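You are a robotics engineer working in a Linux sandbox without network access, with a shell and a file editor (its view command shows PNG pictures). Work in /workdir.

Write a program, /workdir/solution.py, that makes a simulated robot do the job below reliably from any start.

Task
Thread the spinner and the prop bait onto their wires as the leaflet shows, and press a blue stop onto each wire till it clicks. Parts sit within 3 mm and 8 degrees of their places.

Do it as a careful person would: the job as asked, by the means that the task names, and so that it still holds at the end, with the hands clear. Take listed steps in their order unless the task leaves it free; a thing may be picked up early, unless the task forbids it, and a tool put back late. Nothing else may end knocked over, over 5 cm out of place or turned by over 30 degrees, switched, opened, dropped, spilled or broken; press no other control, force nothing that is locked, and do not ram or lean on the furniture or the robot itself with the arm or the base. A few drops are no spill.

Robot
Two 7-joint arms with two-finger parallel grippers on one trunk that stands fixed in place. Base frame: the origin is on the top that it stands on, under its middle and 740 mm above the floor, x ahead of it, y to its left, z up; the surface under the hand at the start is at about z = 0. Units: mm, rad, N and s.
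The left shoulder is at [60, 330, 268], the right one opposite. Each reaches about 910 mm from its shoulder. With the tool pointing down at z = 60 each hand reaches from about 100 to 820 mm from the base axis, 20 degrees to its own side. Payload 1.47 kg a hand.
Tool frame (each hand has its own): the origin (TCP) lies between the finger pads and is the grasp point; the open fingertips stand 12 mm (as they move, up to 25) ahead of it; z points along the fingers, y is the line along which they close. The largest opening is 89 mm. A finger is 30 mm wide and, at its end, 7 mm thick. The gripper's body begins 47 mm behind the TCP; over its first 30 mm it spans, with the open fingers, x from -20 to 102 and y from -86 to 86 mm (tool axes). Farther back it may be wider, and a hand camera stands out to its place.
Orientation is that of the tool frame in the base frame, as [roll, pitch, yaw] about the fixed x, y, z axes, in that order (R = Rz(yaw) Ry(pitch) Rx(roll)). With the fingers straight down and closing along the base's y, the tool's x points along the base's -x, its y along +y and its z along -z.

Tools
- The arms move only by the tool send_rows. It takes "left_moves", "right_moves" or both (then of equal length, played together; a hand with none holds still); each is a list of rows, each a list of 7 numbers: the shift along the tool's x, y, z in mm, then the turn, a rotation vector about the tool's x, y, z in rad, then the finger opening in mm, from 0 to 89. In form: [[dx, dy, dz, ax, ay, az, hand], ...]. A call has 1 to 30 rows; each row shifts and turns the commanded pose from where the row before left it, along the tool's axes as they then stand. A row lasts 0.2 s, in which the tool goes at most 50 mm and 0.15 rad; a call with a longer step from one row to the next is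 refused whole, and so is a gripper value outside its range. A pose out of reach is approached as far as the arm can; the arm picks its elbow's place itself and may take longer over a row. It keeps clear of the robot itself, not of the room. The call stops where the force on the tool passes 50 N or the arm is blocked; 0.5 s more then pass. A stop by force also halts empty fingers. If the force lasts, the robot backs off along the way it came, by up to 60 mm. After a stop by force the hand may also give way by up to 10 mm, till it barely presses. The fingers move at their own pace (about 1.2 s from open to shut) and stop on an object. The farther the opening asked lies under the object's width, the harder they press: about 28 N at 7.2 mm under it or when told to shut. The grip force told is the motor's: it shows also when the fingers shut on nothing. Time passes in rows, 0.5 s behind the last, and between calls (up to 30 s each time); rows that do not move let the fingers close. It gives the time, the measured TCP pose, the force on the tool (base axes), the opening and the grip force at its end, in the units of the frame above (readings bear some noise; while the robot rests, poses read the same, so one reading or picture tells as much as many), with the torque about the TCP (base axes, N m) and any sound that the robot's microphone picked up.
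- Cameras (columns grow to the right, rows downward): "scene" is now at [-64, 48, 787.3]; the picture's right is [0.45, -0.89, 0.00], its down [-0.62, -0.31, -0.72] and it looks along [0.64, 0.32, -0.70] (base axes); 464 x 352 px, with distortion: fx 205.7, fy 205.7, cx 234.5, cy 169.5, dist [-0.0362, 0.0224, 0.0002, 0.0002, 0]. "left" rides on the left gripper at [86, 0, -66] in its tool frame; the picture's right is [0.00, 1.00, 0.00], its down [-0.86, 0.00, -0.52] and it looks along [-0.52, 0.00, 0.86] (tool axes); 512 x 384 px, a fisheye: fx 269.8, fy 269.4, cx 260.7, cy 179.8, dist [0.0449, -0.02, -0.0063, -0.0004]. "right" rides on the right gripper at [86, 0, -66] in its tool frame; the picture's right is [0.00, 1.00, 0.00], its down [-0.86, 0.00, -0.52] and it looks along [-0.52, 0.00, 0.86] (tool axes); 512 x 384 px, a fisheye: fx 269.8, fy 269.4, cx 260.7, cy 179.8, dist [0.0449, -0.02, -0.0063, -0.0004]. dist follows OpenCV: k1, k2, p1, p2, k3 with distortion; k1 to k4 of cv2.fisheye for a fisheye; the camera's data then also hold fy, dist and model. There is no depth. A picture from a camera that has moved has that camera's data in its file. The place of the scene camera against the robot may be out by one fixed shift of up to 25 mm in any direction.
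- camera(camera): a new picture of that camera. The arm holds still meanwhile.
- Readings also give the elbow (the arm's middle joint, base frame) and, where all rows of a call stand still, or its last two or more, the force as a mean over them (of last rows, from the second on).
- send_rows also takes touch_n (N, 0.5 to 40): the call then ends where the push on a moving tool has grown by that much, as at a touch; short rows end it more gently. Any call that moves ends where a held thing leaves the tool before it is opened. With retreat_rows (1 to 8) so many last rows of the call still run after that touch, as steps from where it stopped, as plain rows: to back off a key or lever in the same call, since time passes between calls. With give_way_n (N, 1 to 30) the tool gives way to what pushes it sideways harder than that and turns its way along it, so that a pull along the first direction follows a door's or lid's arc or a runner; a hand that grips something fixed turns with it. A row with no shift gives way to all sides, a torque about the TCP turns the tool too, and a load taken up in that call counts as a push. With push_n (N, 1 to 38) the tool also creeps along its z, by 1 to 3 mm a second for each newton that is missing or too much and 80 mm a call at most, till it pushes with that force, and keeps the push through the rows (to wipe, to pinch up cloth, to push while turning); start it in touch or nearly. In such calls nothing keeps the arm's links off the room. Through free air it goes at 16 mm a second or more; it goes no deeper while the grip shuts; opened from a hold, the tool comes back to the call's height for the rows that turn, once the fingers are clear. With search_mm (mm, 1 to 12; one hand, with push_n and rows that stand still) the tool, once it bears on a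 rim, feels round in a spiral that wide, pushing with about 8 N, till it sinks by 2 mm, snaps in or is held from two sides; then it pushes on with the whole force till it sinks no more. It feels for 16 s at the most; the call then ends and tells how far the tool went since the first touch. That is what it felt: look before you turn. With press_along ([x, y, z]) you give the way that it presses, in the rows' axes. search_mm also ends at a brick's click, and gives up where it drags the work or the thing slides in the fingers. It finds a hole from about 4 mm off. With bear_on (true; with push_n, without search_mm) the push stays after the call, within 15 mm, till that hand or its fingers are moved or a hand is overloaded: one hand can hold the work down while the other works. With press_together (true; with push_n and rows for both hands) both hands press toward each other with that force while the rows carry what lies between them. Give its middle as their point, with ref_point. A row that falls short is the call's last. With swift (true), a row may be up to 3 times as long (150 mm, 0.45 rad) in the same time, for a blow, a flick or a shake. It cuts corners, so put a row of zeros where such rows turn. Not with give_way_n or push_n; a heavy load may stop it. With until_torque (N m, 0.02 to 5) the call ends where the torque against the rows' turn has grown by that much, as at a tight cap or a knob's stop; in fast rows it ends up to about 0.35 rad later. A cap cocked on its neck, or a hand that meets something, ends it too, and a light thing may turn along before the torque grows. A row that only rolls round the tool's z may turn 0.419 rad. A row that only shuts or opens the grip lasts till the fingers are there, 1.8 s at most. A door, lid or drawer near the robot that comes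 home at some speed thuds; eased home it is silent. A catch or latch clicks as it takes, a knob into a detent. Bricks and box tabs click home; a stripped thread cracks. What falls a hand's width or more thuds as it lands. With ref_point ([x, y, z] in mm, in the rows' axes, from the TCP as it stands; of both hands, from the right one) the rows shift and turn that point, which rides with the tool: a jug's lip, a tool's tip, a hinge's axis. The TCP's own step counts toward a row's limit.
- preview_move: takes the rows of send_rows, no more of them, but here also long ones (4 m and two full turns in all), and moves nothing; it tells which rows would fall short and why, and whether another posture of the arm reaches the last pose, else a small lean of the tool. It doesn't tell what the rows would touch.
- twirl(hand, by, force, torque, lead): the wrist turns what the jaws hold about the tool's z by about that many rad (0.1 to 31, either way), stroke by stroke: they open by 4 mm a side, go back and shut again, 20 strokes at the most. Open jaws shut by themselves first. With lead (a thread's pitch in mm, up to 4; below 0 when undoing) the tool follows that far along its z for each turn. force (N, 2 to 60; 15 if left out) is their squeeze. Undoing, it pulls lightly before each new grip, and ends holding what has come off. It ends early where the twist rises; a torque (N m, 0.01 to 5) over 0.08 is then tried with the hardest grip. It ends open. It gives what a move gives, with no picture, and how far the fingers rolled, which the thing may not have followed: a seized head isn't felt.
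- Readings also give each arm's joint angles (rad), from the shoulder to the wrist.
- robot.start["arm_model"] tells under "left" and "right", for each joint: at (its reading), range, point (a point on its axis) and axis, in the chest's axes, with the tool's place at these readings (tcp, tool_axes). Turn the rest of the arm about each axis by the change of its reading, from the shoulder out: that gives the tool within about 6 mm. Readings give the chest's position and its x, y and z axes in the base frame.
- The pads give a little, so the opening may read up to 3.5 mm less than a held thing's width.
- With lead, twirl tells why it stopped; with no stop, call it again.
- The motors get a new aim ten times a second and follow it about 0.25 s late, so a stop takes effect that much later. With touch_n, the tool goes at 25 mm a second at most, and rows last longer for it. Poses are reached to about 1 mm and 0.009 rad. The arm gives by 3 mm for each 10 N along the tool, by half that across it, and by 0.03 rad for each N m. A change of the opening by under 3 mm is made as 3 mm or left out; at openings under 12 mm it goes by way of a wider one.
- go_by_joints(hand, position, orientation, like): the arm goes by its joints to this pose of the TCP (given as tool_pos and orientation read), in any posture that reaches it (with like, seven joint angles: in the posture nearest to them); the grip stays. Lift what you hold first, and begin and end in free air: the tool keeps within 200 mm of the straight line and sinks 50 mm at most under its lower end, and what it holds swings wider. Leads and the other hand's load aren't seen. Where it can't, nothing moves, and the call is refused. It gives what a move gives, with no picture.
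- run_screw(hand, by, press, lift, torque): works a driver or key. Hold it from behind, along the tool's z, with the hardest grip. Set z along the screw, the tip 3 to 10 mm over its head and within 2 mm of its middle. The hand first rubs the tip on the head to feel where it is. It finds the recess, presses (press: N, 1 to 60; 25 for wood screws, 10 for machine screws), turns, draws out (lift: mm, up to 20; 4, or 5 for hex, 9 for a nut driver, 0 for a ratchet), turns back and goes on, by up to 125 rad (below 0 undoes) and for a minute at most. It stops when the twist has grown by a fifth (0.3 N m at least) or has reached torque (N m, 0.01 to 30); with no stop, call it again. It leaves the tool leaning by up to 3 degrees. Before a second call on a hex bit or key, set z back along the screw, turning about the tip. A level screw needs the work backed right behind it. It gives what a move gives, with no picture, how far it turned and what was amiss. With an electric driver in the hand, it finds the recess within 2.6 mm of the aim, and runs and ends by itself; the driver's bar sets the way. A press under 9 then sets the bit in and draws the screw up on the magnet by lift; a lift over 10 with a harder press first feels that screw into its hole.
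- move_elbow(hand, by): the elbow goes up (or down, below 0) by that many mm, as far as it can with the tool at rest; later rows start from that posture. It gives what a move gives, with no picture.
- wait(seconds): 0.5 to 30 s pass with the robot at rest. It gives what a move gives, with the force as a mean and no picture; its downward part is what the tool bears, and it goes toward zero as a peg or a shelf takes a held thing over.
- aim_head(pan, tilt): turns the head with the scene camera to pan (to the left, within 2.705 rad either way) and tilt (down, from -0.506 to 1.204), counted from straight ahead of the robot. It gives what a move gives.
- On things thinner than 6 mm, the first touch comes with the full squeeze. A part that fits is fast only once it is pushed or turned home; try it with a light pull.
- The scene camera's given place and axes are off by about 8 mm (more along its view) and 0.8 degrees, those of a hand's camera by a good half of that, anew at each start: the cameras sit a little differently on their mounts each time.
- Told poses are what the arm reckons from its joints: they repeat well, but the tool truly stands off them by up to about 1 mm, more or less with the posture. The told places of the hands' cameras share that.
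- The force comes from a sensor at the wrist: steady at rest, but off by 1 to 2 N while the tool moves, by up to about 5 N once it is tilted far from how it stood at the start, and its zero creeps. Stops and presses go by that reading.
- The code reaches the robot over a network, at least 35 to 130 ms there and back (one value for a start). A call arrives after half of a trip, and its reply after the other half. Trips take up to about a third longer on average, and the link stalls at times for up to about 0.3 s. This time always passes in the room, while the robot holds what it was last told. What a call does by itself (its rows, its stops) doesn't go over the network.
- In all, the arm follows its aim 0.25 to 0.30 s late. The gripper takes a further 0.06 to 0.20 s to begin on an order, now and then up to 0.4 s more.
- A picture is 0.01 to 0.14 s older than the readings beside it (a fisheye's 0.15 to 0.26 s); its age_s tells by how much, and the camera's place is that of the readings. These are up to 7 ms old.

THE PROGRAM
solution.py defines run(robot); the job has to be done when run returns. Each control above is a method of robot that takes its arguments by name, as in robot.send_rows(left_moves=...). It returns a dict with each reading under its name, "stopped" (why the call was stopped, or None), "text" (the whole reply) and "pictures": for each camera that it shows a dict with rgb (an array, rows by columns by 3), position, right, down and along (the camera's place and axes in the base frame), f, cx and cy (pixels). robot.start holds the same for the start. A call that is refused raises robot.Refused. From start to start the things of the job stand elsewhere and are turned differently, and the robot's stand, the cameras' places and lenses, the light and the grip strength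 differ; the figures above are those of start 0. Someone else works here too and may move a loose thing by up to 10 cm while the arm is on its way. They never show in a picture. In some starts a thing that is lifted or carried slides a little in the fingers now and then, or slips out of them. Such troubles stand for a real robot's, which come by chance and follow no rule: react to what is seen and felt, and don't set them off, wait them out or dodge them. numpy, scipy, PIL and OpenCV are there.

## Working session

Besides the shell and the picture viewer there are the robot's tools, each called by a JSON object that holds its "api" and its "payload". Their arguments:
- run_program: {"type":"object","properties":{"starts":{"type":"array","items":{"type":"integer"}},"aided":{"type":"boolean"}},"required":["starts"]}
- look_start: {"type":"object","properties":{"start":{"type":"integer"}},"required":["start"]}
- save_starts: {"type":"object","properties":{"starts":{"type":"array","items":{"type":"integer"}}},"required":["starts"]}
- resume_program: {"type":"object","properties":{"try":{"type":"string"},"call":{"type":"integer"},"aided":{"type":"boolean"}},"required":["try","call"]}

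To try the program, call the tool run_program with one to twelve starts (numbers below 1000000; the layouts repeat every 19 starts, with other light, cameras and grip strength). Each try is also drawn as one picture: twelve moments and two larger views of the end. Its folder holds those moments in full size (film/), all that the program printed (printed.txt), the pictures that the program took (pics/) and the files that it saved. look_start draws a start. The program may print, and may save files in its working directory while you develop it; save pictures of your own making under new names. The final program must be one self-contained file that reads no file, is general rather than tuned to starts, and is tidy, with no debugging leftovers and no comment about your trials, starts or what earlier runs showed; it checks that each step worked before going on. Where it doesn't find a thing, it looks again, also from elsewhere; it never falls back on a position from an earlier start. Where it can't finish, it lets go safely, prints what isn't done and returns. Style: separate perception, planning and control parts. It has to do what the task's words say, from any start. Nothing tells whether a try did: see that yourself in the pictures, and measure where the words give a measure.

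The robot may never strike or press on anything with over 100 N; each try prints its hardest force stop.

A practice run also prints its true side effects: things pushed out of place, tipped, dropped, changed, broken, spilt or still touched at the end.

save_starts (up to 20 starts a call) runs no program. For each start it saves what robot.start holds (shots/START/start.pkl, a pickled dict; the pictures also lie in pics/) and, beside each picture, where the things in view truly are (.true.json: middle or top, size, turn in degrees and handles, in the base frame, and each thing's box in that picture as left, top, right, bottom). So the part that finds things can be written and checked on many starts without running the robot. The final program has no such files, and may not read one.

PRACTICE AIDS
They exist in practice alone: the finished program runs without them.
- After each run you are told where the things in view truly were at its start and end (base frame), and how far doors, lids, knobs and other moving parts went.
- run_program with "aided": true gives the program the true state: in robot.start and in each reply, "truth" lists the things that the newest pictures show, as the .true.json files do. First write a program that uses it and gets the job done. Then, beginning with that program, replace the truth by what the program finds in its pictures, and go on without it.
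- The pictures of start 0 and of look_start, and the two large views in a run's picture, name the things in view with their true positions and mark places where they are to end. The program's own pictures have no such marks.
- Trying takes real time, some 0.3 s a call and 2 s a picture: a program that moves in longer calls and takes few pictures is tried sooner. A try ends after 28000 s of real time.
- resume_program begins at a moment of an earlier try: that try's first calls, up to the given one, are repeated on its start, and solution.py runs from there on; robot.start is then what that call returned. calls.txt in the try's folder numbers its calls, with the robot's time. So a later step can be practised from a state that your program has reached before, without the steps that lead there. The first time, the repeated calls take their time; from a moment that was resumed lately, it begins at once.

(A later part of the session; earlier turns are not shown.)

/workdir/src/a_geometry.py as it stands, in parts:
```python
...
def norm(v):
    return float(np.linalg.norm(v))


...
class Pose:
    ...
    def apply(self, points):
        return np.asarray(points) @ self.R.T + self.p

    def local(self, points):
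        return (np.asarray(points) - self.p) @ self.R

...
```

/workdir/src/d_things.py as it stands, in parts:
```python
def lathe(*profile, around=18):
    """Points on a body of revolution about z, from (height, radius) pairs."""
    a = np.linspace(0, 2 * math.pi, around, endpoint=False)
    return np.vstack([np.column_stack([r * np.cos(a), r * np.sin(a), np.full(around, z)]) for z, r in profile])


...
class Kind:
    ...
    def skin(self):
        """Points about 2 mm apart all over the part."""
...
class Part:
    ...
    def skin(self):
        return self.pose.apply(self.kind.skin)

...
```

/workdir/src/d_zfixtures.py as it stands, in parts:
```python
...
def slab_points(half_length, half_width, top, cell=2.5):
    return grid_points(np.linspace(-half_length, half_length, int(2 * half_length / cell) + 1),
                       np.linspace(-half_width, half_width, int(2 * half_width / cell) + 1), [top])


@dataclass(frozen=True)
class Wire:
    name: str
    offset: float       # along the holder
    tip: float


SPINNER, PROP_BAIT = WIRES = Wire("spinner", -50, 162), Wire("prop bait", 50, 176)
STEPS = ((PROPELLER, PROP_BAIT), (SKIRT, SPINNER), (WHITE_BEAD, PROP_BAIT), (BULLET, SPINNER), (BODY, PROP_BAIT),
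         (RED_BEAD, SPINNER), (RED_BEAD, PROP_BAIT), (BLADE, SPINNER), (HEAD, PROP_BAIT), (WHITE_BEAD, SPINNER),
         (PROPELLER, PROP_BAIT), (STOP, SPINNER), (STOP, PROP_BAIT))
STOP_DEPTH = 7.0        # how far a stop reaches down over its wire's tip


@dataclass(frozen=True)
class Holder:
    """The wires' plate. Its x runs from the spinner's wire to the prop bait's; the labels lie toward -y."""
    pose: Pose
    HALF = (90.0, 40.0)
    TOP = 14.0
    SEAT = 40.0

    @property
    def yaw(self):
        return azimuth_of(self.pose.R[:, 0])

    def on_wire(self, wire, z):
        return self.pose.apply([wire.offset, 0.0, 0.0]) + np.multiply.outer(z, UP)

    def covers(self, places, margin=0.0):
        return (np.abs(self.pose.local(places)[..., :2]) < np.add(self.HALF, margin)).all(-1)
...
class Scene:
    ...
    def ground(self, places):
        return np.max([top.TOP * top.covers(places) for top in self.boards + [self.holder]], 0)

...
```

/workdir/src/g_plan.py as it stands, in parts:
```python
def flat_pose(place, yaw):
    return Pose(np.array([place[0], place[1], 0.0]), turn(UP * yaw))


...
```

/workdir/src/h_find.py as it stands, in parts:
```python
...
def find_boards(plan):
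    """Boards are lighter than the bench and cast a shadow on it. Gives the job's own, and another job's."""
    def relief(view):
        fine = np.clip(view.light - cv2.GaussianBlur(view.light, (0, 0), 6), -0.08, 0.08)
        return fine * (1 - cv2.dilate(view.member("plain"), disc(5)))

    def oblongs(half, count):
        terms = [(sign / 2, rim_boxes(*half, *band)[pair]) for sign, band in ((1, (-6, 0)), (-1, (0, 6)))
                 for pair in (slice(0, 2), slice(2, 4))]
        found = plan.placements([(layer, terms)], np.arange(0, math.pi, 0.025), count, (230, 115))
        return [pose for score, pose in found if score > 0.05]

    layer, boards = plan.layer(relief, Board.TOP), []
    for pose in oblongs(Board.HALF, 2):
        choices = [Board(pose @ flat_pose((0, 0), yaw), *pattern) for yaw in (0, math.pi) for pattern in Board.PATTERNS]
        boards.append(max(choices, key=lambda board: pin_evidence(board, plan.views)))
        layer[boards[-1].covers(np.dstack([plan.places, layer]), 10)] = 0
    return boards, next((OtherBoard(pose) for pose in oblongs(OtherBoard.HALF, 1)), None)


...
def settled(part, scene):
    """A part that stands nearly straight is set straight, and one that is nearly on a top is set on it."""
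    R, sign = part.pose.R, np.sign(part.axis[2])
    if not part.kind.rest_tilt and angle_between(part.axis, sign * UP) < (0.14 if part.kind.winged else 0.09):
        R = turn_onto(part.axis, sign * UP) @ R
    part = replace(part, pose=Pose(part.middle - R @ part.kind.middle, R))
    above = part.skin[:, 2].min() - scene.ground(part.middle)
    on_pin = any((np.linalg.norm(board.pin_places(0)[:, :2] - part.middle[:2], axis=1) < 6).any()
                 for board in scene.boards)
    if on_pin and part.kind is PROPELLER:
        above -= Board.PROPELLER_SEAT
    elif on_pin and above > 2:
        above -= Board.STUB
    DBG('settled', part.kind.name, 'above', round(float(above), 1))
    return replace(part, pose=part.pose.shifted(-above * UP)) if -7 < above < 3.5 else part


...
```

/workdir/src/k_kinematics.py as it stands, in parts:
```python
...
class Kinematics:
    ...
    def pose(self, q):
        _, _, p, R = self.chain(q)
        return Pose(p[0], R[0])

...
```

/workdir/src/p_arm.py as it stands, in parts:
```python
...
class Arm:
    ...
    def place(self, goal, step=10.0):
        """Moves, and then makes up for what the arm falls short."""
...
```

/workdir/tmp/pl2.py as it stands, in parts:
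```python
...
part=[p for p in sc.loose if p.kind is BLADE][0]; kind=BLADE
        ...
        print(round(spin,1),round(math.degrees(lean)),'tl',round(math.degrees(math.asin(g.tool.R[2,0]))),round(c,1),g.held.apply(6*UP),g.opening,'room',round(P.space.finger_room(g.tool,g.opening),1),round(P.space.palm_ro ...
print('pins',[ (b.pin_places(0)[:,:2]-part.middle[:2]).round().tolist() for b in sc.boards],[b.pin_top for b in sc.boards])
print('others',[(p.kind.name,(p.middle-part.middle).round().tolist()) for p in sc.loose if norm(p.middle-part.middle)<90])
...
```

View /workdir/tmp/a.png

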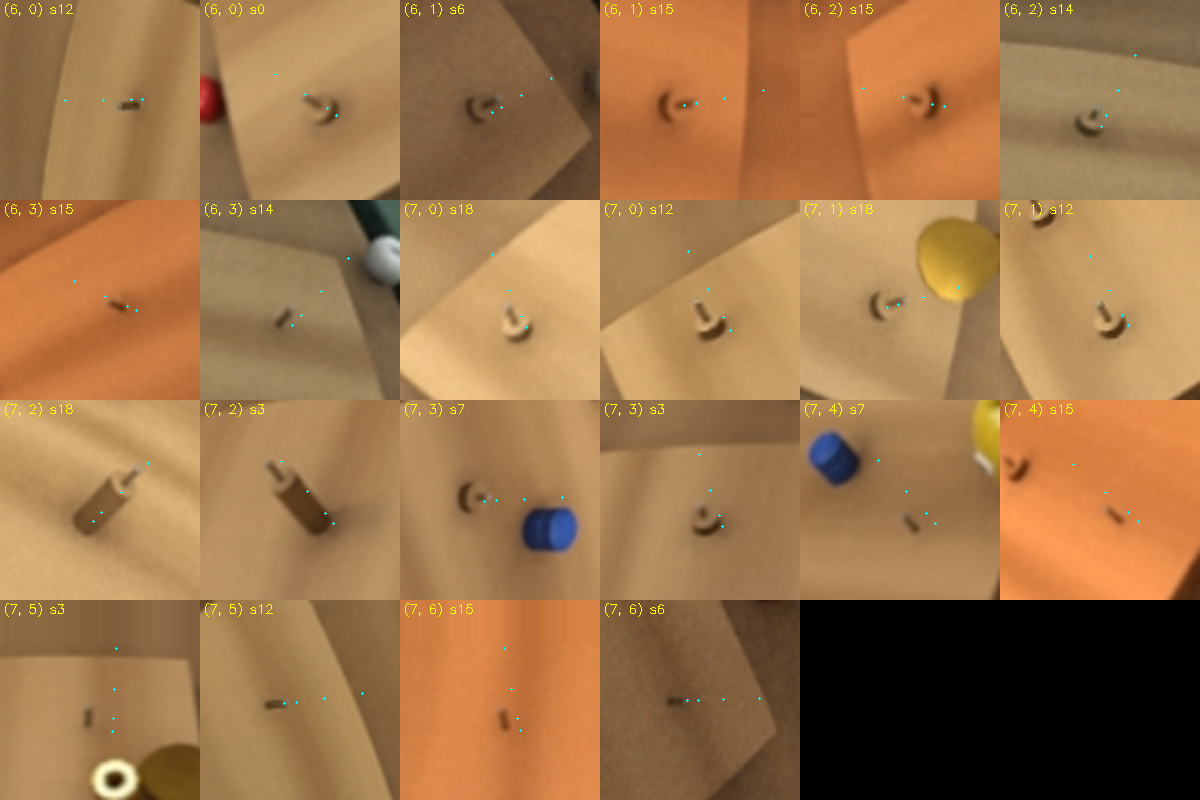

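```bash
cd /workdir && python - <<'EOF'
import re
p='src/d_zfixtures.py'; s=open(p).read()
old=s[s.index('@dataclass(frozen=True)\nclass Board:'):s.index('@dataclass(frozen=True)\nclass OtherBoard:')]
new='''@dataclass(frozen=True)
class Board:
    """A parts board, x along its length. Each pin is listed as x, y and the greatest height of its boss."""
    pose: Pose
    pins: tuple
    HALF = (125.0, 62.5)
    TOP = 12.0
    PIN_LENGTH = 8.0
    PATTERNS = (((-95, 30, 5), (-95, -30, 5), (-33, 12, 22), (30.5, 30, 5), (30.5, -30, 5), (94, 30, 5), (94, -30, 5)),
                ((-95, 30, 5), (-95, -30, 5), (93, 30, 5), (93, -30, 5), (-29, 0, 8), (32, 0, 8)))

    def covers(self, places, margin=0.0):
        return (np.abs(self.pose.local(places)[..., :2]) < np.add(self.HALF, margin)).all(-1)

    def pin_places(self, z):
        return self.pose.apply(np.array([(x, y, z) for x, y, _ in self.pins], float))

    def bosses_under(self, place):
        """The heights of the bosses within a part's reach of this place."""
        near = np.linalg.norm(self.pin_places(0)[:, :2] - place[:2], axis=1) < 6
        return [boss for (_, _, boss), is_near in zip(self.pins, near) if is_near]

    @property
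    def points(self):
        pins = [lathe(*[(self.TOP + z, 4.0 if z <= boss else 0.8) for z in np.arange(1, boss + self.PIN_LENGTH + 1, 2)],
                      around=8) + [x, y, 0] for x, y, boss in self.pins]
        return self.pose.apply(np.vstack([slab_points(*self.HALF, self.TOP)] + pins))


'''
s=s.replace(old,new); open(p,'w').write(s)
p='src/h_find.py'; s=open(p).read()
s=s.replace("Board(pose @ flat_pose((0, 0), yaw), *pattern)","Board(pose @ flat_pose((0, 0), yaw), pins)").replace("for yaw in (0, math.pi) for pattern in Board.PATTERNS]","for yaw in (0, math.pi) for pins in Board.PATTERNS]")
old=s[s.index("    above = part.skin[:, 2].min() - scene.ground(part.middle)"):s.index("    DBG('settled'")]
new='''    above = part.skin[:, 2].min() - scene.ground(part.middle)
    seats = [boss for board in scene.boards for boss in board.bosses_under(part.middle)]
    if not seats or part.kind is not PROPELLER:
        seats.append(0.0)
    above -= min(seats, key=lambda seat: abs(above - seat))
'''
s=s.replace(old,new); open(p,'w').write(s)
EOF
sed -i 's/,\[b.pin_top for b in sc.boards\]//' tmp/pl2.py; python tmp/pl1.py 3 0 2>&1 | cut -c1-220
```

```text
start 3 171
     propeller grasp [424.798 236.386  26.   ] az 58 lean 46 Lt 46 pad [-11.252   0.     21.079] op 24.5 [ 0.288 -0.388  0.376  2.357 -0.693  1.293  1.888]
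        az -9 yaw -180 above seat 24 3.1 [ 0.417 -0.969 -0.851  2.724 -0.613  0.469 -0.124] 2.2 0.5 True
         skirt grasp [693.338 270.68   26.011] az -5 lean 46 Lt 46 pad [-8.     0.    17.948] op 28.4 [ 0.206  0.081 -0.112  2.12   0.036  0.138 -0.028]
        az 31 yaw -135 above seat 50 2.6 [-0.041 -0.432  0.017  2.527 -0.879  0.471  1.201] 1.2 0.3 True
    white bead grasp [715.15  354.053   7.   ] az 62 lean 46 Lt 46 pad [-11.252  -0.     21.195] op 28.2 [ 0.168  0.408  0.039  1.503 -0.882  1.14   1.637]
        az -22 yaw 105 above seat 12 2.2 [-0.596 -0.047 -0.205  2.126 -2.198 -0.948  1.429] 2.3 0.5 True
 bullet weight grasp [892.134 425.12   13.5  ] az -8 lean 46 Lt 46 pad [-8.     0.    17.939] op 28 [-0.513  0.958  0.732  0.936 -0.48   0.623 -0.145]
        az 28 yaw -135 above seat 39 2.5 [-0.725 -0.569  0.674  2.609 -0.003  0.256  0.49 ] 1.5 0.4 True
  striped body grasp [336.844 286.544  36.   ] az -54 lean 46 Lt 46 pad [-8.    -0.    17.943] op 38.2 [-0.679 -0.401  0.013  2.512 -2.269 -1.232  1.14 ]
        az -18 yaw -135 above seat 0 1.6 [-0.576 -0.111 -0.211  2.185 -2.208 -0.885  1.492] 2.9 0.4 True
      red bead grasp [688.314 325.561   7.   ] az 60 lean 46 Lt 46 pad [-11.252   0.     21.195] op 28.2 [ 0.217  0.314  0.042  1.632 -0.891  1.123  1.673]
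        az 21 yaw 150 above seat 20 2.3 [ 0.968 -0.775 -0.892  2.501 -1.414  0.821  1.257] 1.8 0.4 True
      red bead grasp [609.816 579.986   7.   ] az 39 lean 46 Lt 46 pad [-11.252  -0.     21.195] op 28.2 [ 1.252 -0.52  -1.466  2.087 -1.397  0.704  1.252]
        az 31 yaw -180 above seat 0 1.7 [ 0.471 -0.939 -0.395  2.77  -1.124  0.871  1.262] 2.8 0.5 True
 spinner blade grasp [806.973 400.366  21.591] az -25 lean 59 Lt 46 pad [-8.     0.    17.828] op 24.5 [ 0.091  0.419 -0.32   1.651  1.497  0.546 -1.835]
        az 36 yaw -135 above seat 4 3.9 [-0.218 -0.007  0.551  2.054  2.203 -0.819 -1.6  ] 2.0 0.4 True
          head grasp [837.568 520.664  12.5  ] az 14 lean 46 Lt 46 pad [-9.13  -0.    19.048] op 39.2 [-0.278  0.636  0.05   1.317 -0.06   0.386  0.037]
        az 34 yaw 0 above seat 0 2.0 [ 0.224 -0.858 -0.176  2.776 -0.947  0.746  1.224] 2.6 0.1 True
    white bead grasp [647.224 215.322   7.   ] az 19 lean 46 Lt 46 pad [-11.252   0.     21.195] op 28.2 [ 0.341  0.01  -0.057  2.081 -0.928  0.544  1.308]
        az 25 yaw -165 above seat 0 1.4 [ 1.049 -0.788 -0.887  2.489 -1.438  0.945  1.366] 1.3 0.4 True
     propeller grasp [370.291 268.66   18.182] az 59 lean 34 Lt 34 pad [-11.182  -0.     21.01 ] op 24.5 [ 1.035 -0.651 -0.305  2.454 -0.755  1.519  1.947]
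        az -9 yaw -180 above seat 0 1.5 [ 0.431 -0.811 -0.741  2.569 -0.439  0.689 -0.169] 1.2 0.1 True
          stop grasp [611.288 227.216   7.   ] az -11 lean 46 Lt 46 pad [-11.252  -0.     21.137] op 26.1 [ 0.315 -0.162 -0.14   2.391 -0.096  0.108  0.074]
        az -19 yaw -180 above seat 6 1.2 [ 0.697 -0.523 -0.73   2.578 -0.154  0.213 -0.296] 1.5 0.4 True
          stop grasp [619.984 661.506   7.   ] az 31 lean 46 Lt 46 pad [-11.252  -0.     21.137] op 26.1 [-0.456  0.127 -0.077  2.063  0.037  0.15  -0.029]
        az 37 yaw -165 above seat 4 1.7 [ 0.303 -0.33   0.09   2.387  2.224 -0.852 -1.552] 1.5 0.4 True
start 0 -134
     propeller grasp [455.466 230.632  26.   ] az 44 lean 46 Lt 46 pad [-11.252  -0.     21.079] op 24.5 [ 0.271 -0.439  0.318  2.432 -0.759  1.057  1.702]
        az 46 yaw -180 above seat 24 1.8 [ 0.357 -0.216  0.137  2.25  -0.883  1.056  1.742] 1.5 0.2 True
         skirt grasp [578.827 341.205  21.   ] az 1 lean 46 Lt 46 pad [-8.     0.    17.948] op 28.4 [ 0.019 -0.306 -0.048  2.529 -0.059  0.116  0.045]
        az -27 yaw 105 above seat 0 1.3 [-0.044 -0.307 -0.057  2.411  0.906  0.503 -1.278] 1.9 0.4 True
    white bead grasp [483.821 129.465  19.   ] az -55 lean 46 Lt 46 pad [-11.252  -0.     21.195] op 28.2 [ 0.179 -0.431  0.112  2.498  0.983  0.625 -1.365]
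        az -9 yaw -180 above seat 12 1.7 [-1.074 -0.765  0.94   2.489  1.395  0.719 -1.14 ] 1.5 0.5 True
 bullet weight grasp [759.662 444.032  25.5  ] az -36 lean 46 Lt 46 pad [-8.     0.    17.939] op 28 [-0.313  0.46  -0.014  1.461  0.862  0.888 -1.4  ]
        az -19 yaw 150 above seat 0 1.8 [-1.194 -0.663  0.97   2.399  1.418  0.847 -1.356] 1.9 0.4 True
  striped body grasp [466.857 357.401  24.   ] az -11 lean 46 Lt 46 pad [-8.     0.    17.943] op 38.2 [-1.09  -1.053  0.708  2.695  1.379  1.049 -1.269]
        az -10 yaw 135 above seat 0 1.1 [-1.081 -0.757  0.937  2.484  1.398  0.729 -1.161] 2.1 0.4 True
      red bead grasp [498.845 500.058   7.   ] az -9 lean 46 Lt 46 pad [-11.252   0.     21.195] op 28.2 [-0.872 -0.443  0.315  2.479  1.082  0.705 -1.427]
        az -22 yaw 120 above seat 0 1.2 [-1.233 -0.647  0.963  2.386  1.416  0.909 -1.425] 1.9 0.5 True
      red bead grasp [488.384 302.296   7.   ] az 41 lean 22 Lt 22 pad [-10.929   0.     20.872] op 28.2 [-1.018 -0.729  0.972  2.268  0.422  1.029  0.468]
        az -2 yaw 90 above seat 8 1.0 [-0.35  -0.281  0.352  2.237  0.152  0.789 -0.119] 1.9 0.3 True
 spinner blade grasp [731.142 572.582   8.742] az 43 lean 16 Lt 58 pad [-10.     -0.     20.024] op 24.5 [-0.288  0.992 -0.11   0.41  -0.041  1.493  0.414]
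        az -29 yaw -75 above seat 0 3.7 [-0.165 -0.242  0.063  2.387  1.451  0.515 -1.771] 1.3 0.6 True
          head grasp [840.781 438.774  16.575] az -37 lean 46 Lt 46 pad [-9.13  -0.    19.048] op 39.2 [-0.233  0.832 -0.132  0.888  0.858  1.054 -1.245]
        az 19 yaw -180 above seat 0 1.9 [-0.583 -0.636  0.761  2.612  0.097  0.298  0.481] 3.4 0.2 True
    white bead grasp [570.486 540.041   7.   ] az 22 lean 46 Lt 46 pad [-11.252   0.     21.195] op 28.2 [-0.49  -0.192  0.107  2.421  0.087  0.109 -0.067]
        az -21 yaw 90 above seat 0 1.3 [ 0.829 -0.511 -0.869  2.518 -0.158  0.229 -0.352] 1.6 0.6 True
     propeller grasp [498.196 184.091  26.   ] az 45 lean 46 Lt 46 pad [-11.252   0.     21.079] op 24.5 [ 1.042 -0.189 -0.333  2.194 -0.931  1.239  1.874]
        az 46 yaw -180 above seat 0 1.1 [ 0.88  -0.225 -0.338  2.238 -0.976  1.14   1.8  ] 1.1 0.2 True
          stop grasp [311.777 327.007   7.   ] az -61 lean 46 Lt 46 pad [-11.252  -0.     21.137] op 26.1 [-0.839 -0.295  0.013  2.45  -2.366 -1.374  0.941]
        az -29 yaw 165 above seat 6 1.5 [ 0.066  0.09  -0.491  1.946 -2.169 -0.826  1.631] 2.1 0.5 True
          stop grasp [577.953 404.27    7.   ] az -22 lean 46 Lt 46 pad [-11.252   0.     21.137] op 26.1 [-0.004  0.151 -0.551  1.882 -2.139 -0.844  1.639]
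        az -35 yaw 120 above seat 4 1.1 [ 0.019  0.215 -0.492  1.82  -2.114 -0.961  1.528] 2.1 0.5 True
```

{"api": "run_program", "payload": {"starts": [0,3,4], "aided": true}}

```text
start 0: the program ran to its end; ended at 502 s after 279 calls; force stops 0; side effects: none; picture: runs/018_start0/film.png
truly, at the start (base frame, mm): wire holder middle [643.0, 297.0, 88.0], turned -134.0 degrees; lure skirt middle [578.0, 341.0, 21.0], turned -118.0 degrees; bullet weight middle [759.0, 444.0, 26.0], turned -159.0 degrees; red bead middle [488.0, 302.0, 7.0], turned -147.0 degrees; spinner blade middle [731.0, 573.0, 11.0], turned -137.0 degrees; white bead middle [484.0, 129.0, 19.0], turned -80.0 degrees; lure propeller middle [456.0, 230.0, 26.0], turned -137.0 degrees; white bead middle [570.0, 539.0, 7.0], turned -122.0 degrees; striped lure body middle [467.0, 356.0, 24.0], turned -154.0 degrees; red bead middle [499.0, 500.0, 7.0], turned 39.0 degrees; lure head middle [841.0, 439.0, 13.0], turned 175.0 degrees; lure propeller middle [499.0, 184.0, 26.0], turned -137.0 degrees; wire stop middle [578.0, 404.0, 7.0], turned -1.0 degrees; wire stop middle [313.0, 327.0, 7.0], turned 168.0 degrees; blue t-shirt middle [241.0, 24.0, 30.0], its own corners (two of the hem, then the upper outer ends) [[345.0, 79.0, 3.0], [204.0, 67.0, 2.0], [205.0, 47.0, 14.0], [321.0, -2.0, 1.0]], the middle of its top edge [176.0, -1.0, 5.0], 19% lying open; lure parts board middle [478.0, 206.0, 14.0], turned -137.0 degrees
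truly, at the end (base frame, mm): wire holder middle [643.0, 297.0, 88.0], turned -134.0 degrees; lure skirt middle [677.0, 333.0, 61.0], turned -147.0 degrees; bullet weight middle [678.0, 332.0, 95.0], turned -140.0 degrees; red bead middle [609.0, 260.0, 121.0], turned -174.0 degrees; spinner blade middle [666.0, 340.0, 121.0], turned 151.0 degrees; white bead middle [484.0, 129.0, 19.0], turned -80.0 degrees; lure propeller middle [456.0, 230.0, 26.0], turned -137.0 degrees; white bead middle [608.0, 260.0, 59.0], turned -154.0 degrees; striped lure body middle [608.0, 260.0, 90.0], turned -153.0 degrees; red bead middle [677.0, 333.0, 116.0], turned 37.0 degrees; lure head middle [841.0, 439.0, 13.0], turned 175.0 degrees; lure propeller middle [608.0, 260.0, 46.0], turned -134.0 degrees; wire stop middle [578.0, 404.0, 7.0], turned -1.0 degrees; wire stop middle [313.0, 327.0, 7.0], turned 168.0 degrees; long spacer middle [917.0, 562.0, 37.0], turned -135.0 degrees; short spacer middle [878.0, 602.0, 24.0], turned -135.0 degrees
Not done: head on the prop bait, white bead on the spinner, propeller on the prop bait, stop on the spinner, stop on the prop bait. Stopped because the part could not be brought to its wire.

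start 3: the program ran to its end; ended at 953 s after 596 calls; force stops 0; side effects: none; picture: runs/018_start3/film.png
truly, at the start (base frame, mm): wire holder middle [568.0, 380.0, 88.0], turned 171.0 degrees; lure skirt middle [694.0, 271.0, 21.0], turned -8.0 degrees; bullet weight middle [892.0, 425.0, 14.0], turned 169.0 degrees; red bead middle [689.0, 325.0, 7.0], turned 15.0 degrees; spinner blade middle [807.0, 401.0, 16.0], turned -27.0 degrees; white bead middle [648.0, 215.0, 7.0], turned 39.0 degrees; lure propeller middle [371.0, 269.0, 26.0], turned -122.0 degrees; white bead middle [716.0, 353.0, 7.0], turned 9.0 degrees; striped lure body middle [338.0, 286.0, 36.0], turned 142.0 degrees; red bead middle [610.0, 580.0, 7.0], turned 158.0 degrees; lure head middle [838.0, 521.0, 13.0], turned 152.0 degrees; lure propeller middle [425.0, 236.0, 26.0], turned -122.0 degrees; wire stop middle [620.0, 661.0, 7.0], turned -17.0 degrees; wire stop middle [612.0, 227.0, 7.0], turned 93.0 degrees; blue t-shirt middle [241.0, 24.0, 30.0], its own corners (two of the hem, then the upper outer ends) [[345.0, 79.0, 3.0], [204.0, 67.0, 2.0], [205.0, 47.0, 14.0], [321.0, -2.0, 1.0]], the middle of its top edge [176.0, -1.0, 5.0], 19% lying open; lure parts board middle [399.0, 252.0, 14.0], turned -122.0 degrees
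truly, at the end (base frame, mm): wire holder middle [562.0, 396.0, 88.0], turned -178.0 degrees; lure skirt middle [612.0, 397.0, 61.0], turned 42.0 degrees; bullet weight middle [612.0, 397.0, 95.0], turned -154.0 degrees; red bead middle [512.0, 394.0, 121.0], turned 5.0 degrees; spinner blade middle [622.0, 407.0, 120.0], turned 46.0 degrees; white bead middle [512.0, 394.0, 59.0], turned 2.0 degrees; lure propeller middle [512.0, 394.0, 159.0], turned -177.0 degrees; white bead middle [612.0, 397.0, 144.0], turned 12.0 degrees; striped lure body middle [512.0, 394.0, 90.0], turned -163.0 degrees; red bead middle [612.0, 397.0, 116.0], turned 154.0 degrees; lure head middle [512.0, 394.0, 140.0], turned -176.0 degrees; lure propeller middle [513.0, 394.0, 46.0], turned -178.0 degrees; wire stop middle [512.0, 394.0, 176.0], turned -59.0 degrees; wire stop middle [612.0, 398.0, 162.0], turned 141.0 degrees; lure parts board middle [399.0, 252.0, 14.0], turned -122.0 degrees; lure parts board middle [723.0, 479.0, 21.0], turned -135.0 degrees
Both lures are threaded, and both stops clicked.

start 4: the program ran to its end; ended at 461 s after 269 calls; force stops 0; side effects: none; picture: runs/018_start4/film.png
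truly, at the start (base frame, mm): wire holder middle [646.0, 370.0, 88.0], turned -123.0 degrees; lure skirt middle [772.0, 363.0, 21.0], turned 39.0 degrees; bullet weight middle [525.0, 466.0, 14.0], turned -40.0 degrees; red bead middle [333.0, 296.0, 7.0], turned -92.0 degrees; spinner blade middle [578.0, 519.0, 6.0], turned -62.0 degrees; white bead middle [297.0, 277.0, 7.0], turned -158.0 degrees; lure propeller middle [441.0, 256.0, 26.0], turned -136.0 degrees; white bead middle [733.0, 325.0, 7.0], turned 62.0 degrees; striped lure body middle [638.0, 219.0, 24.0], turned 52.0 degrees; red bead middle [495.0, 375.0, 7.0], turned 8.0 degrees; lure head middle [902.0, 505.0, 13.0], turned 86.0 degrees; lure propeller middle [485.0, 211.0, 26.0], turned -136.0 degrees; wire stop middle [569.0, 619.0, 7.0], turned -91.0 degrees; wire stop middle [436.0, 180.0, 19.0], turned 131.0 degrees; blue t-shirt middle [276.0, 59.0, 30.0], its own corners (two of the hem, then the upper outer ends) [[381.0, 114.0, 3.0], [239.0, 103.0, 2.0], [240.0, 83.0, 14.0], [357.0, 34.0, 1.0]], the middle of its top edge [212.0, 35.0, 5.0], 19% lying open; lure parts board middle [464.0, 232.0, 14.0], turned -136.0 degrees
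truly, at the end (base frame, mm): wire holder middle [646.0, 370.0, 88.0], turned -123.0 degrees; lure skirt middle [673.0, 411.0, 61.0], turned 35.0 degrees; bullet weight middle [674.0, 411.0, 95.0], turned -77.0 degrees; red bead middle [619.0, 328.0, 107.0], turned -75.0 degrees; spinner blade middle [666.0, 400.0, 121.0], turned -124.0 degrees; white bead middle [297.0, 277.0, 7.0], turned -158.0 degrees; lure propeller middle [441.0, 256.0, 26.0], turned -136.0 degrees; white bead middle [542.0, 284.0, 7.0], turned 22.0 degrees; striped lure body middle [619.0, 328.0, 76.0], turned 47.0 degrees; red bead middle [673.0, 411.0, 116.0], turned 20.0 degrees; lure head middle [902.0, 505.0, 13.0], turned 86.0 degrees; lure propeller middle [619.0, 328.0, 46.0], turned -118.0 degrees; wire stop middle [569.0, 619.0, 7.0], turned -91.0 degrees; wire stop middle [436.0, 180.0, 19.0], turned 131.0 degrees; leaflet middle [812.0, 199.0, 133.0], turned -135.0 degrees; lure parts board middle [769.0, 548.0, 21.0], turned -117.0 degrees
Not done: head on the prop bait, white bead on the spinner, propeller on the prop bait, stop on the spinner, stop on the prop bait. Stopped because the part could not be brought to its wire.
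```

```bash
cd /workdir && cut -c1-200 runs/018_start0/dbg.txt | grep -v "view\|settled" | head -150
```

```text
[29] mount [-0.  -0.8 -3.4] [-2.  -4.  -0.1] holder [643.2 297.1   0. ] -133.7 boards 2 True True
[29] [('skirt', [579.0, 341.0, 21.0], 1.0), ('white bead', [485.0, 129.0, 19.0], 1.0), ('striped body', [467.0, 357.0, 24.0], 1.0), ('spinner blade', [731.0, 573.0, 10.0], 0.7), ('red bead', [499.0, 5
[29] ===== propeller prop bait 34.2
[29] grasp [498.4 183.9  26.8] az 47 lean 55 Lt 46 pad [-11.2   0.   21. ] op 24.5 [ 0.5 -0.1  0.2  2.2 -1.   1.3  1.9]
[36] again propeller [499.1 184.7  25. ] [0. 0. 1.] 0.97 [0.85] 2
[41] closed 10.4 [ 0.9 -0.3 -0.6]
[43] in hand [-0.2  0.  -0.2] [-0. -0.  0.] 0.92
[43] thread plan 46 -180 40.0 [ 0.5  0.1  0.3  1.9 -1.1  1.3  2. ]
[49] in hand [0.2 0.  0.2] [-0.  0. -0.] 0.9
[49] in hand [-0.1 -0.1 -0.1] [ 0. -0.  0.] 0.9
[49] support 251
[49] holder [-0.2 -0.2  0. ] 0.1
[54] enter True [  0.3   0.5 -13.2] [0.3 0.  0.2]
[57]   feel 2.8
[59] seated -0.3 [0.2 0.5 1.3]
[61] ===== skirt spinner 111.2
[61] grasp [579.2 341.1  21. ] az 1 lean 46 Lt 46 pad [-8.   0.  17.9] op 28.4 [ 0.  -0.3 -0.   2.5 -0.1  0.1  0. ]
[62] travel by rows
[70] again skirt [578.2 340.7  24.9] [ 0. -0.  1.] 0.97 [0.56] 2
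[73] closed 11.9 [-0.2  0.3  0.2]
[75] thread plan -27 105 40.0 [-0.  -0.3 -0.1  2.4  0.9  0.5 -1.3]
[81] support 267
[81] holder [0.  0.2 0. ] -0.0
[84] enter True [ -0.2   0.5 -14.6] [ 0.  -0.5  0.1]
[87]   feel 3.7
[88]   stopped at 43.8 [ 0.  -0.4  0.3]
[90] seated 3.8 [ 0.3 -0.4  1. ]
[92] ===== white bead prop bait 163.7
[92] grasp [570.9 540.    7. ] az -8 lean 46 Lt 46 pad [-11.3   0.   21.2] op 28.2 [-0.2 -0.1 -0.3  2.2  0.9  0.5 -1.3]
[98] again white bead [569.9 539.6   6. ] [-0.  0.  1.] 0.97 [0.83] 2
[101] closed 13.3 [ 0.2  0.2 -0.8]
[103] in hand [-1.1 -0.1 -1.2] [ 0. -0.  0.] 0.92
[103] thread plan -36 105 63.823529411764696 [-0.1 -0.2 -0.1  2.3  0.9  0.7 -1.4]
[109] in hand [-0.1  0.3 -0.1] [ 0.  -0.1 -0. ] 0.92
[109] in hand [0.1 0.1 0.1] [ 0.  -0.1  0. ] 0.91
[109] support 239
[109] holder [-0. -0.  0.] -0.2
[114] enter True [  0.   -0.1 -12.3] [-1.3 -0.5  3.1]
[117]   feel 3.3
[118] seated 14.2 [ 0.6 -0.7  2.1]
[120] ===== bullet weight spinner 210.7
[120] grasp [759.5 444.   25.5] az -36 lean 46 Lt 46 pad [-8.   0.  17.9] op 28 [-0.3  0.5 -0.   1.5  0.9  0.9 -1.4]
[126] again bullet weight [758.6 444.7  26.8] [ 0. -0.  1.] 1.04 [0.88] 2
[129] closed 13.6 [ 0.5 -0.6 -0.4]
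[131] thread plan -20 150 82.0 [-1.2 -0.7  1.   2.4  1.4  0.8 -1.4]
[137] support 233
[137] holder [-0.  0.  0.] 0.3
[142] enter True [ -0.   -0.4 -13.5] [ 0.1 -0.6 -0.3]
[145]   feel 3.7
[147] seated 0.1 [-0.8 -0.4  0.6]
[149] ===== striped body prop bait 261.4
[149] grasp [467.  357.2  24. ] az -11 lean 46 Lt 46 pad [-8.  -0.  17.9] op 38.2 [-1.1 -1.1  0.7  2.7  1.4  1.  -1.3]
[155] again striped body [467.2 356.3  25. ] [-0.  0.  1.] 1.1 [0.95] 2
[160] closed 24.9 [-0.4  1.2 -0.7]
[162] in hand [-0.5 -0.1 -0.6] [ 0. -0.  0.] 0.97
[162] thread plan -10 135 66.0 [-1.1 -0.8  0.9  2.5  1.4  0.7 -1.1]
[168] in hand [0.1 0.  0.1] [-0. -0. -0.] 0.96
[168] in hand [ 0.1 -0.   0.1] [-0. -0. -0.] 0.97
[168] support 230
[168] holder [-0.   0.1  0. ] -0.2
[173] enter True [  0.7  -0.  -14.5] [-0.1 -0.4 -0.3]
[176]   feel 3.9
[178] seated -0.2 [0.6 0.6 1. ]
[180] ===== red bead spinner 314.4
[180] grasp [499.  500.4   7. ] az -9 lean 46 Lt 46 pad [-11.3   0.   21.2] op 28.2 [-0.9 -0.4  0.3  2.5  1.1  0.7 -1.4]
[186] again red bead [498.3 500.2   7. ] [0. 0. 1.] 1.08 [0.94] 2
[191] closed 13.3 [-0.5 -0.2  0.8]
[193] in hand [1.  0.5 1.1] [ 0.  0. -0.] 0.82
[193] thread plan -22 120 109.0 [-1.2 -0.7  1.   2.4  1.4  0.9 -1.4]
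[199] in hand [-0.1 -0.  -0.1] [-0.  -0.1  0. ] 0.78
[199] in hand [-0.  -0.1 -0. ] [-0.  -0.1  0. ] 0.74
[199] support 178
[199] holder [-0.1  0.2  0. ] 0.3
[202] enter True [  0.   -0.6 -13.5] [-0.6 -1.   0.5]
[205]   feel 2.9
[207] seated 0.7 [-0.9 -0.4  0.4]
[209] ===== red bead prop bait 360.0
[209] grasp [488.5 302.3   7. ] az 41 lean 22 Lt 22 pad [-10.9  -0.   20.9] op 28.2 [-1.  -0.7  0.9  2.3  0.3  1.   0.5]
[215] again red bead [487.8 302.2   7.5] [0. 0. 1.] 1.0 [0.84] 2
[220] closed 13.3 [0.4 0.2 0.6]
[222] in hand [-1.2  0.  -1.3] [-0.  0. -0.] 0.85
[222] thread plan -2 90 125.36842105263159 [-0.3 -0.3  0.3  2.3  0.1  0.7 -0.1]
[228] in hand [ 0.1 -0.1  0.1] [ 0. -0.  0.] 0.83
[228] in hand [-0.  -0.1 -0. ] [-0.  0.  0.] 0.87
[228] support 207
[228] holder [-0.2 -0.7  0. ] -0.2
[233] enter True [  0.3   0.1 -13.4] [-0.3 -0.1 -0.2]
[236]   feel 3.2
[237] seated 13.8 [-0.2 -0.2 -0.3]
[239] ===== spinner blade spinner 408.7
[239] grasp [730.8 573.   10.2] az 43 lean 16 Lt 58 pad [-10.   0.  20.] op 24.5 [-0.3  1.  -0.   0.5 -0.1  1.5  0.4]
[245] again spinner blade [730.3 572.6  13.4] [0.4 0.4 0.8] 0.99 [0.79] 2
[245] grasp [730.3 572.6  20.1] az 43 lean 26 Lt 58 pad [-11.   -0.   20.9] op 24.5 [-0.3  0.6 -0.1  1.2 -0.1  0.9  0.5]
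[251] again spinner blade [730.2 572.7  12.7] [0.4 0.4 0.8] 1.0 [0.83] 4
[254] closed 10.4 [ 0.3  0.5 -0.3]
[256] in hand [ 0.6 -0.2  0.8] [ 0.   0.1 -0. ] 0.93
[256] thread plan -29 -75 123.0 [-0.2 -0.3  0.1  2.4  1.6  0.5 -1.9]
[262] in hand [0.  0.2 0. ] [-0.  0.  0.] 0.97
[262] in hand [0.5 0.  0.7] [ 0. -0.  0.] 0.92
[262] support 116
[262] holder [0.6 0.6 0. ] -0.4
[265] enter True [ -0.1   0.2 -13.2] [ 0.6 -2.   0.4]
[268]   feel 3.2
[270] seated 2.1 [-0.4 -0.6  0.2]
[272] ===== head prop bait 466.6
[272] grasp [840.4 439.6  16.7] az -37 lean 46 Lt 46 pad [-9.1 -0.  19. ] op 39.2 [-0.2  0.8 -0.1  0.9  0.9  1.1 -1.2]
[278] again head [840.2 439.7  14.1] [0. 0. 1.] 1.07 [0.93] 2
[278] no grasp [840.2 439.7  12.5] [0. 0. 1.]
[278] no grasp [840.2 439.7  12.5] [0. 0. 1.]
[278] no grasp [840.2 439.7  12.5] [0. 0. 1.]
[278] no grasp [840.2 439.7  12.5] [0. 0. 1.]
[278] no grasp [840.2 439.7  12.5] [0. 0. 1.]
[278] no grasp [840.2 439.7  12.5] [0. 0. 1.]
[278] no grasp [840.2 439.7  12.5] [0. 0. 1.]
[278] no grasp [840.2 439.7  12.5] [0. 0. 1.]
[278] no grasp [840.2 439.7  12.5] [0. 0. 1.]
[278] no grasp [840.2 439.7  12.5] [0. 0. 1.]
[279] real time 578
```

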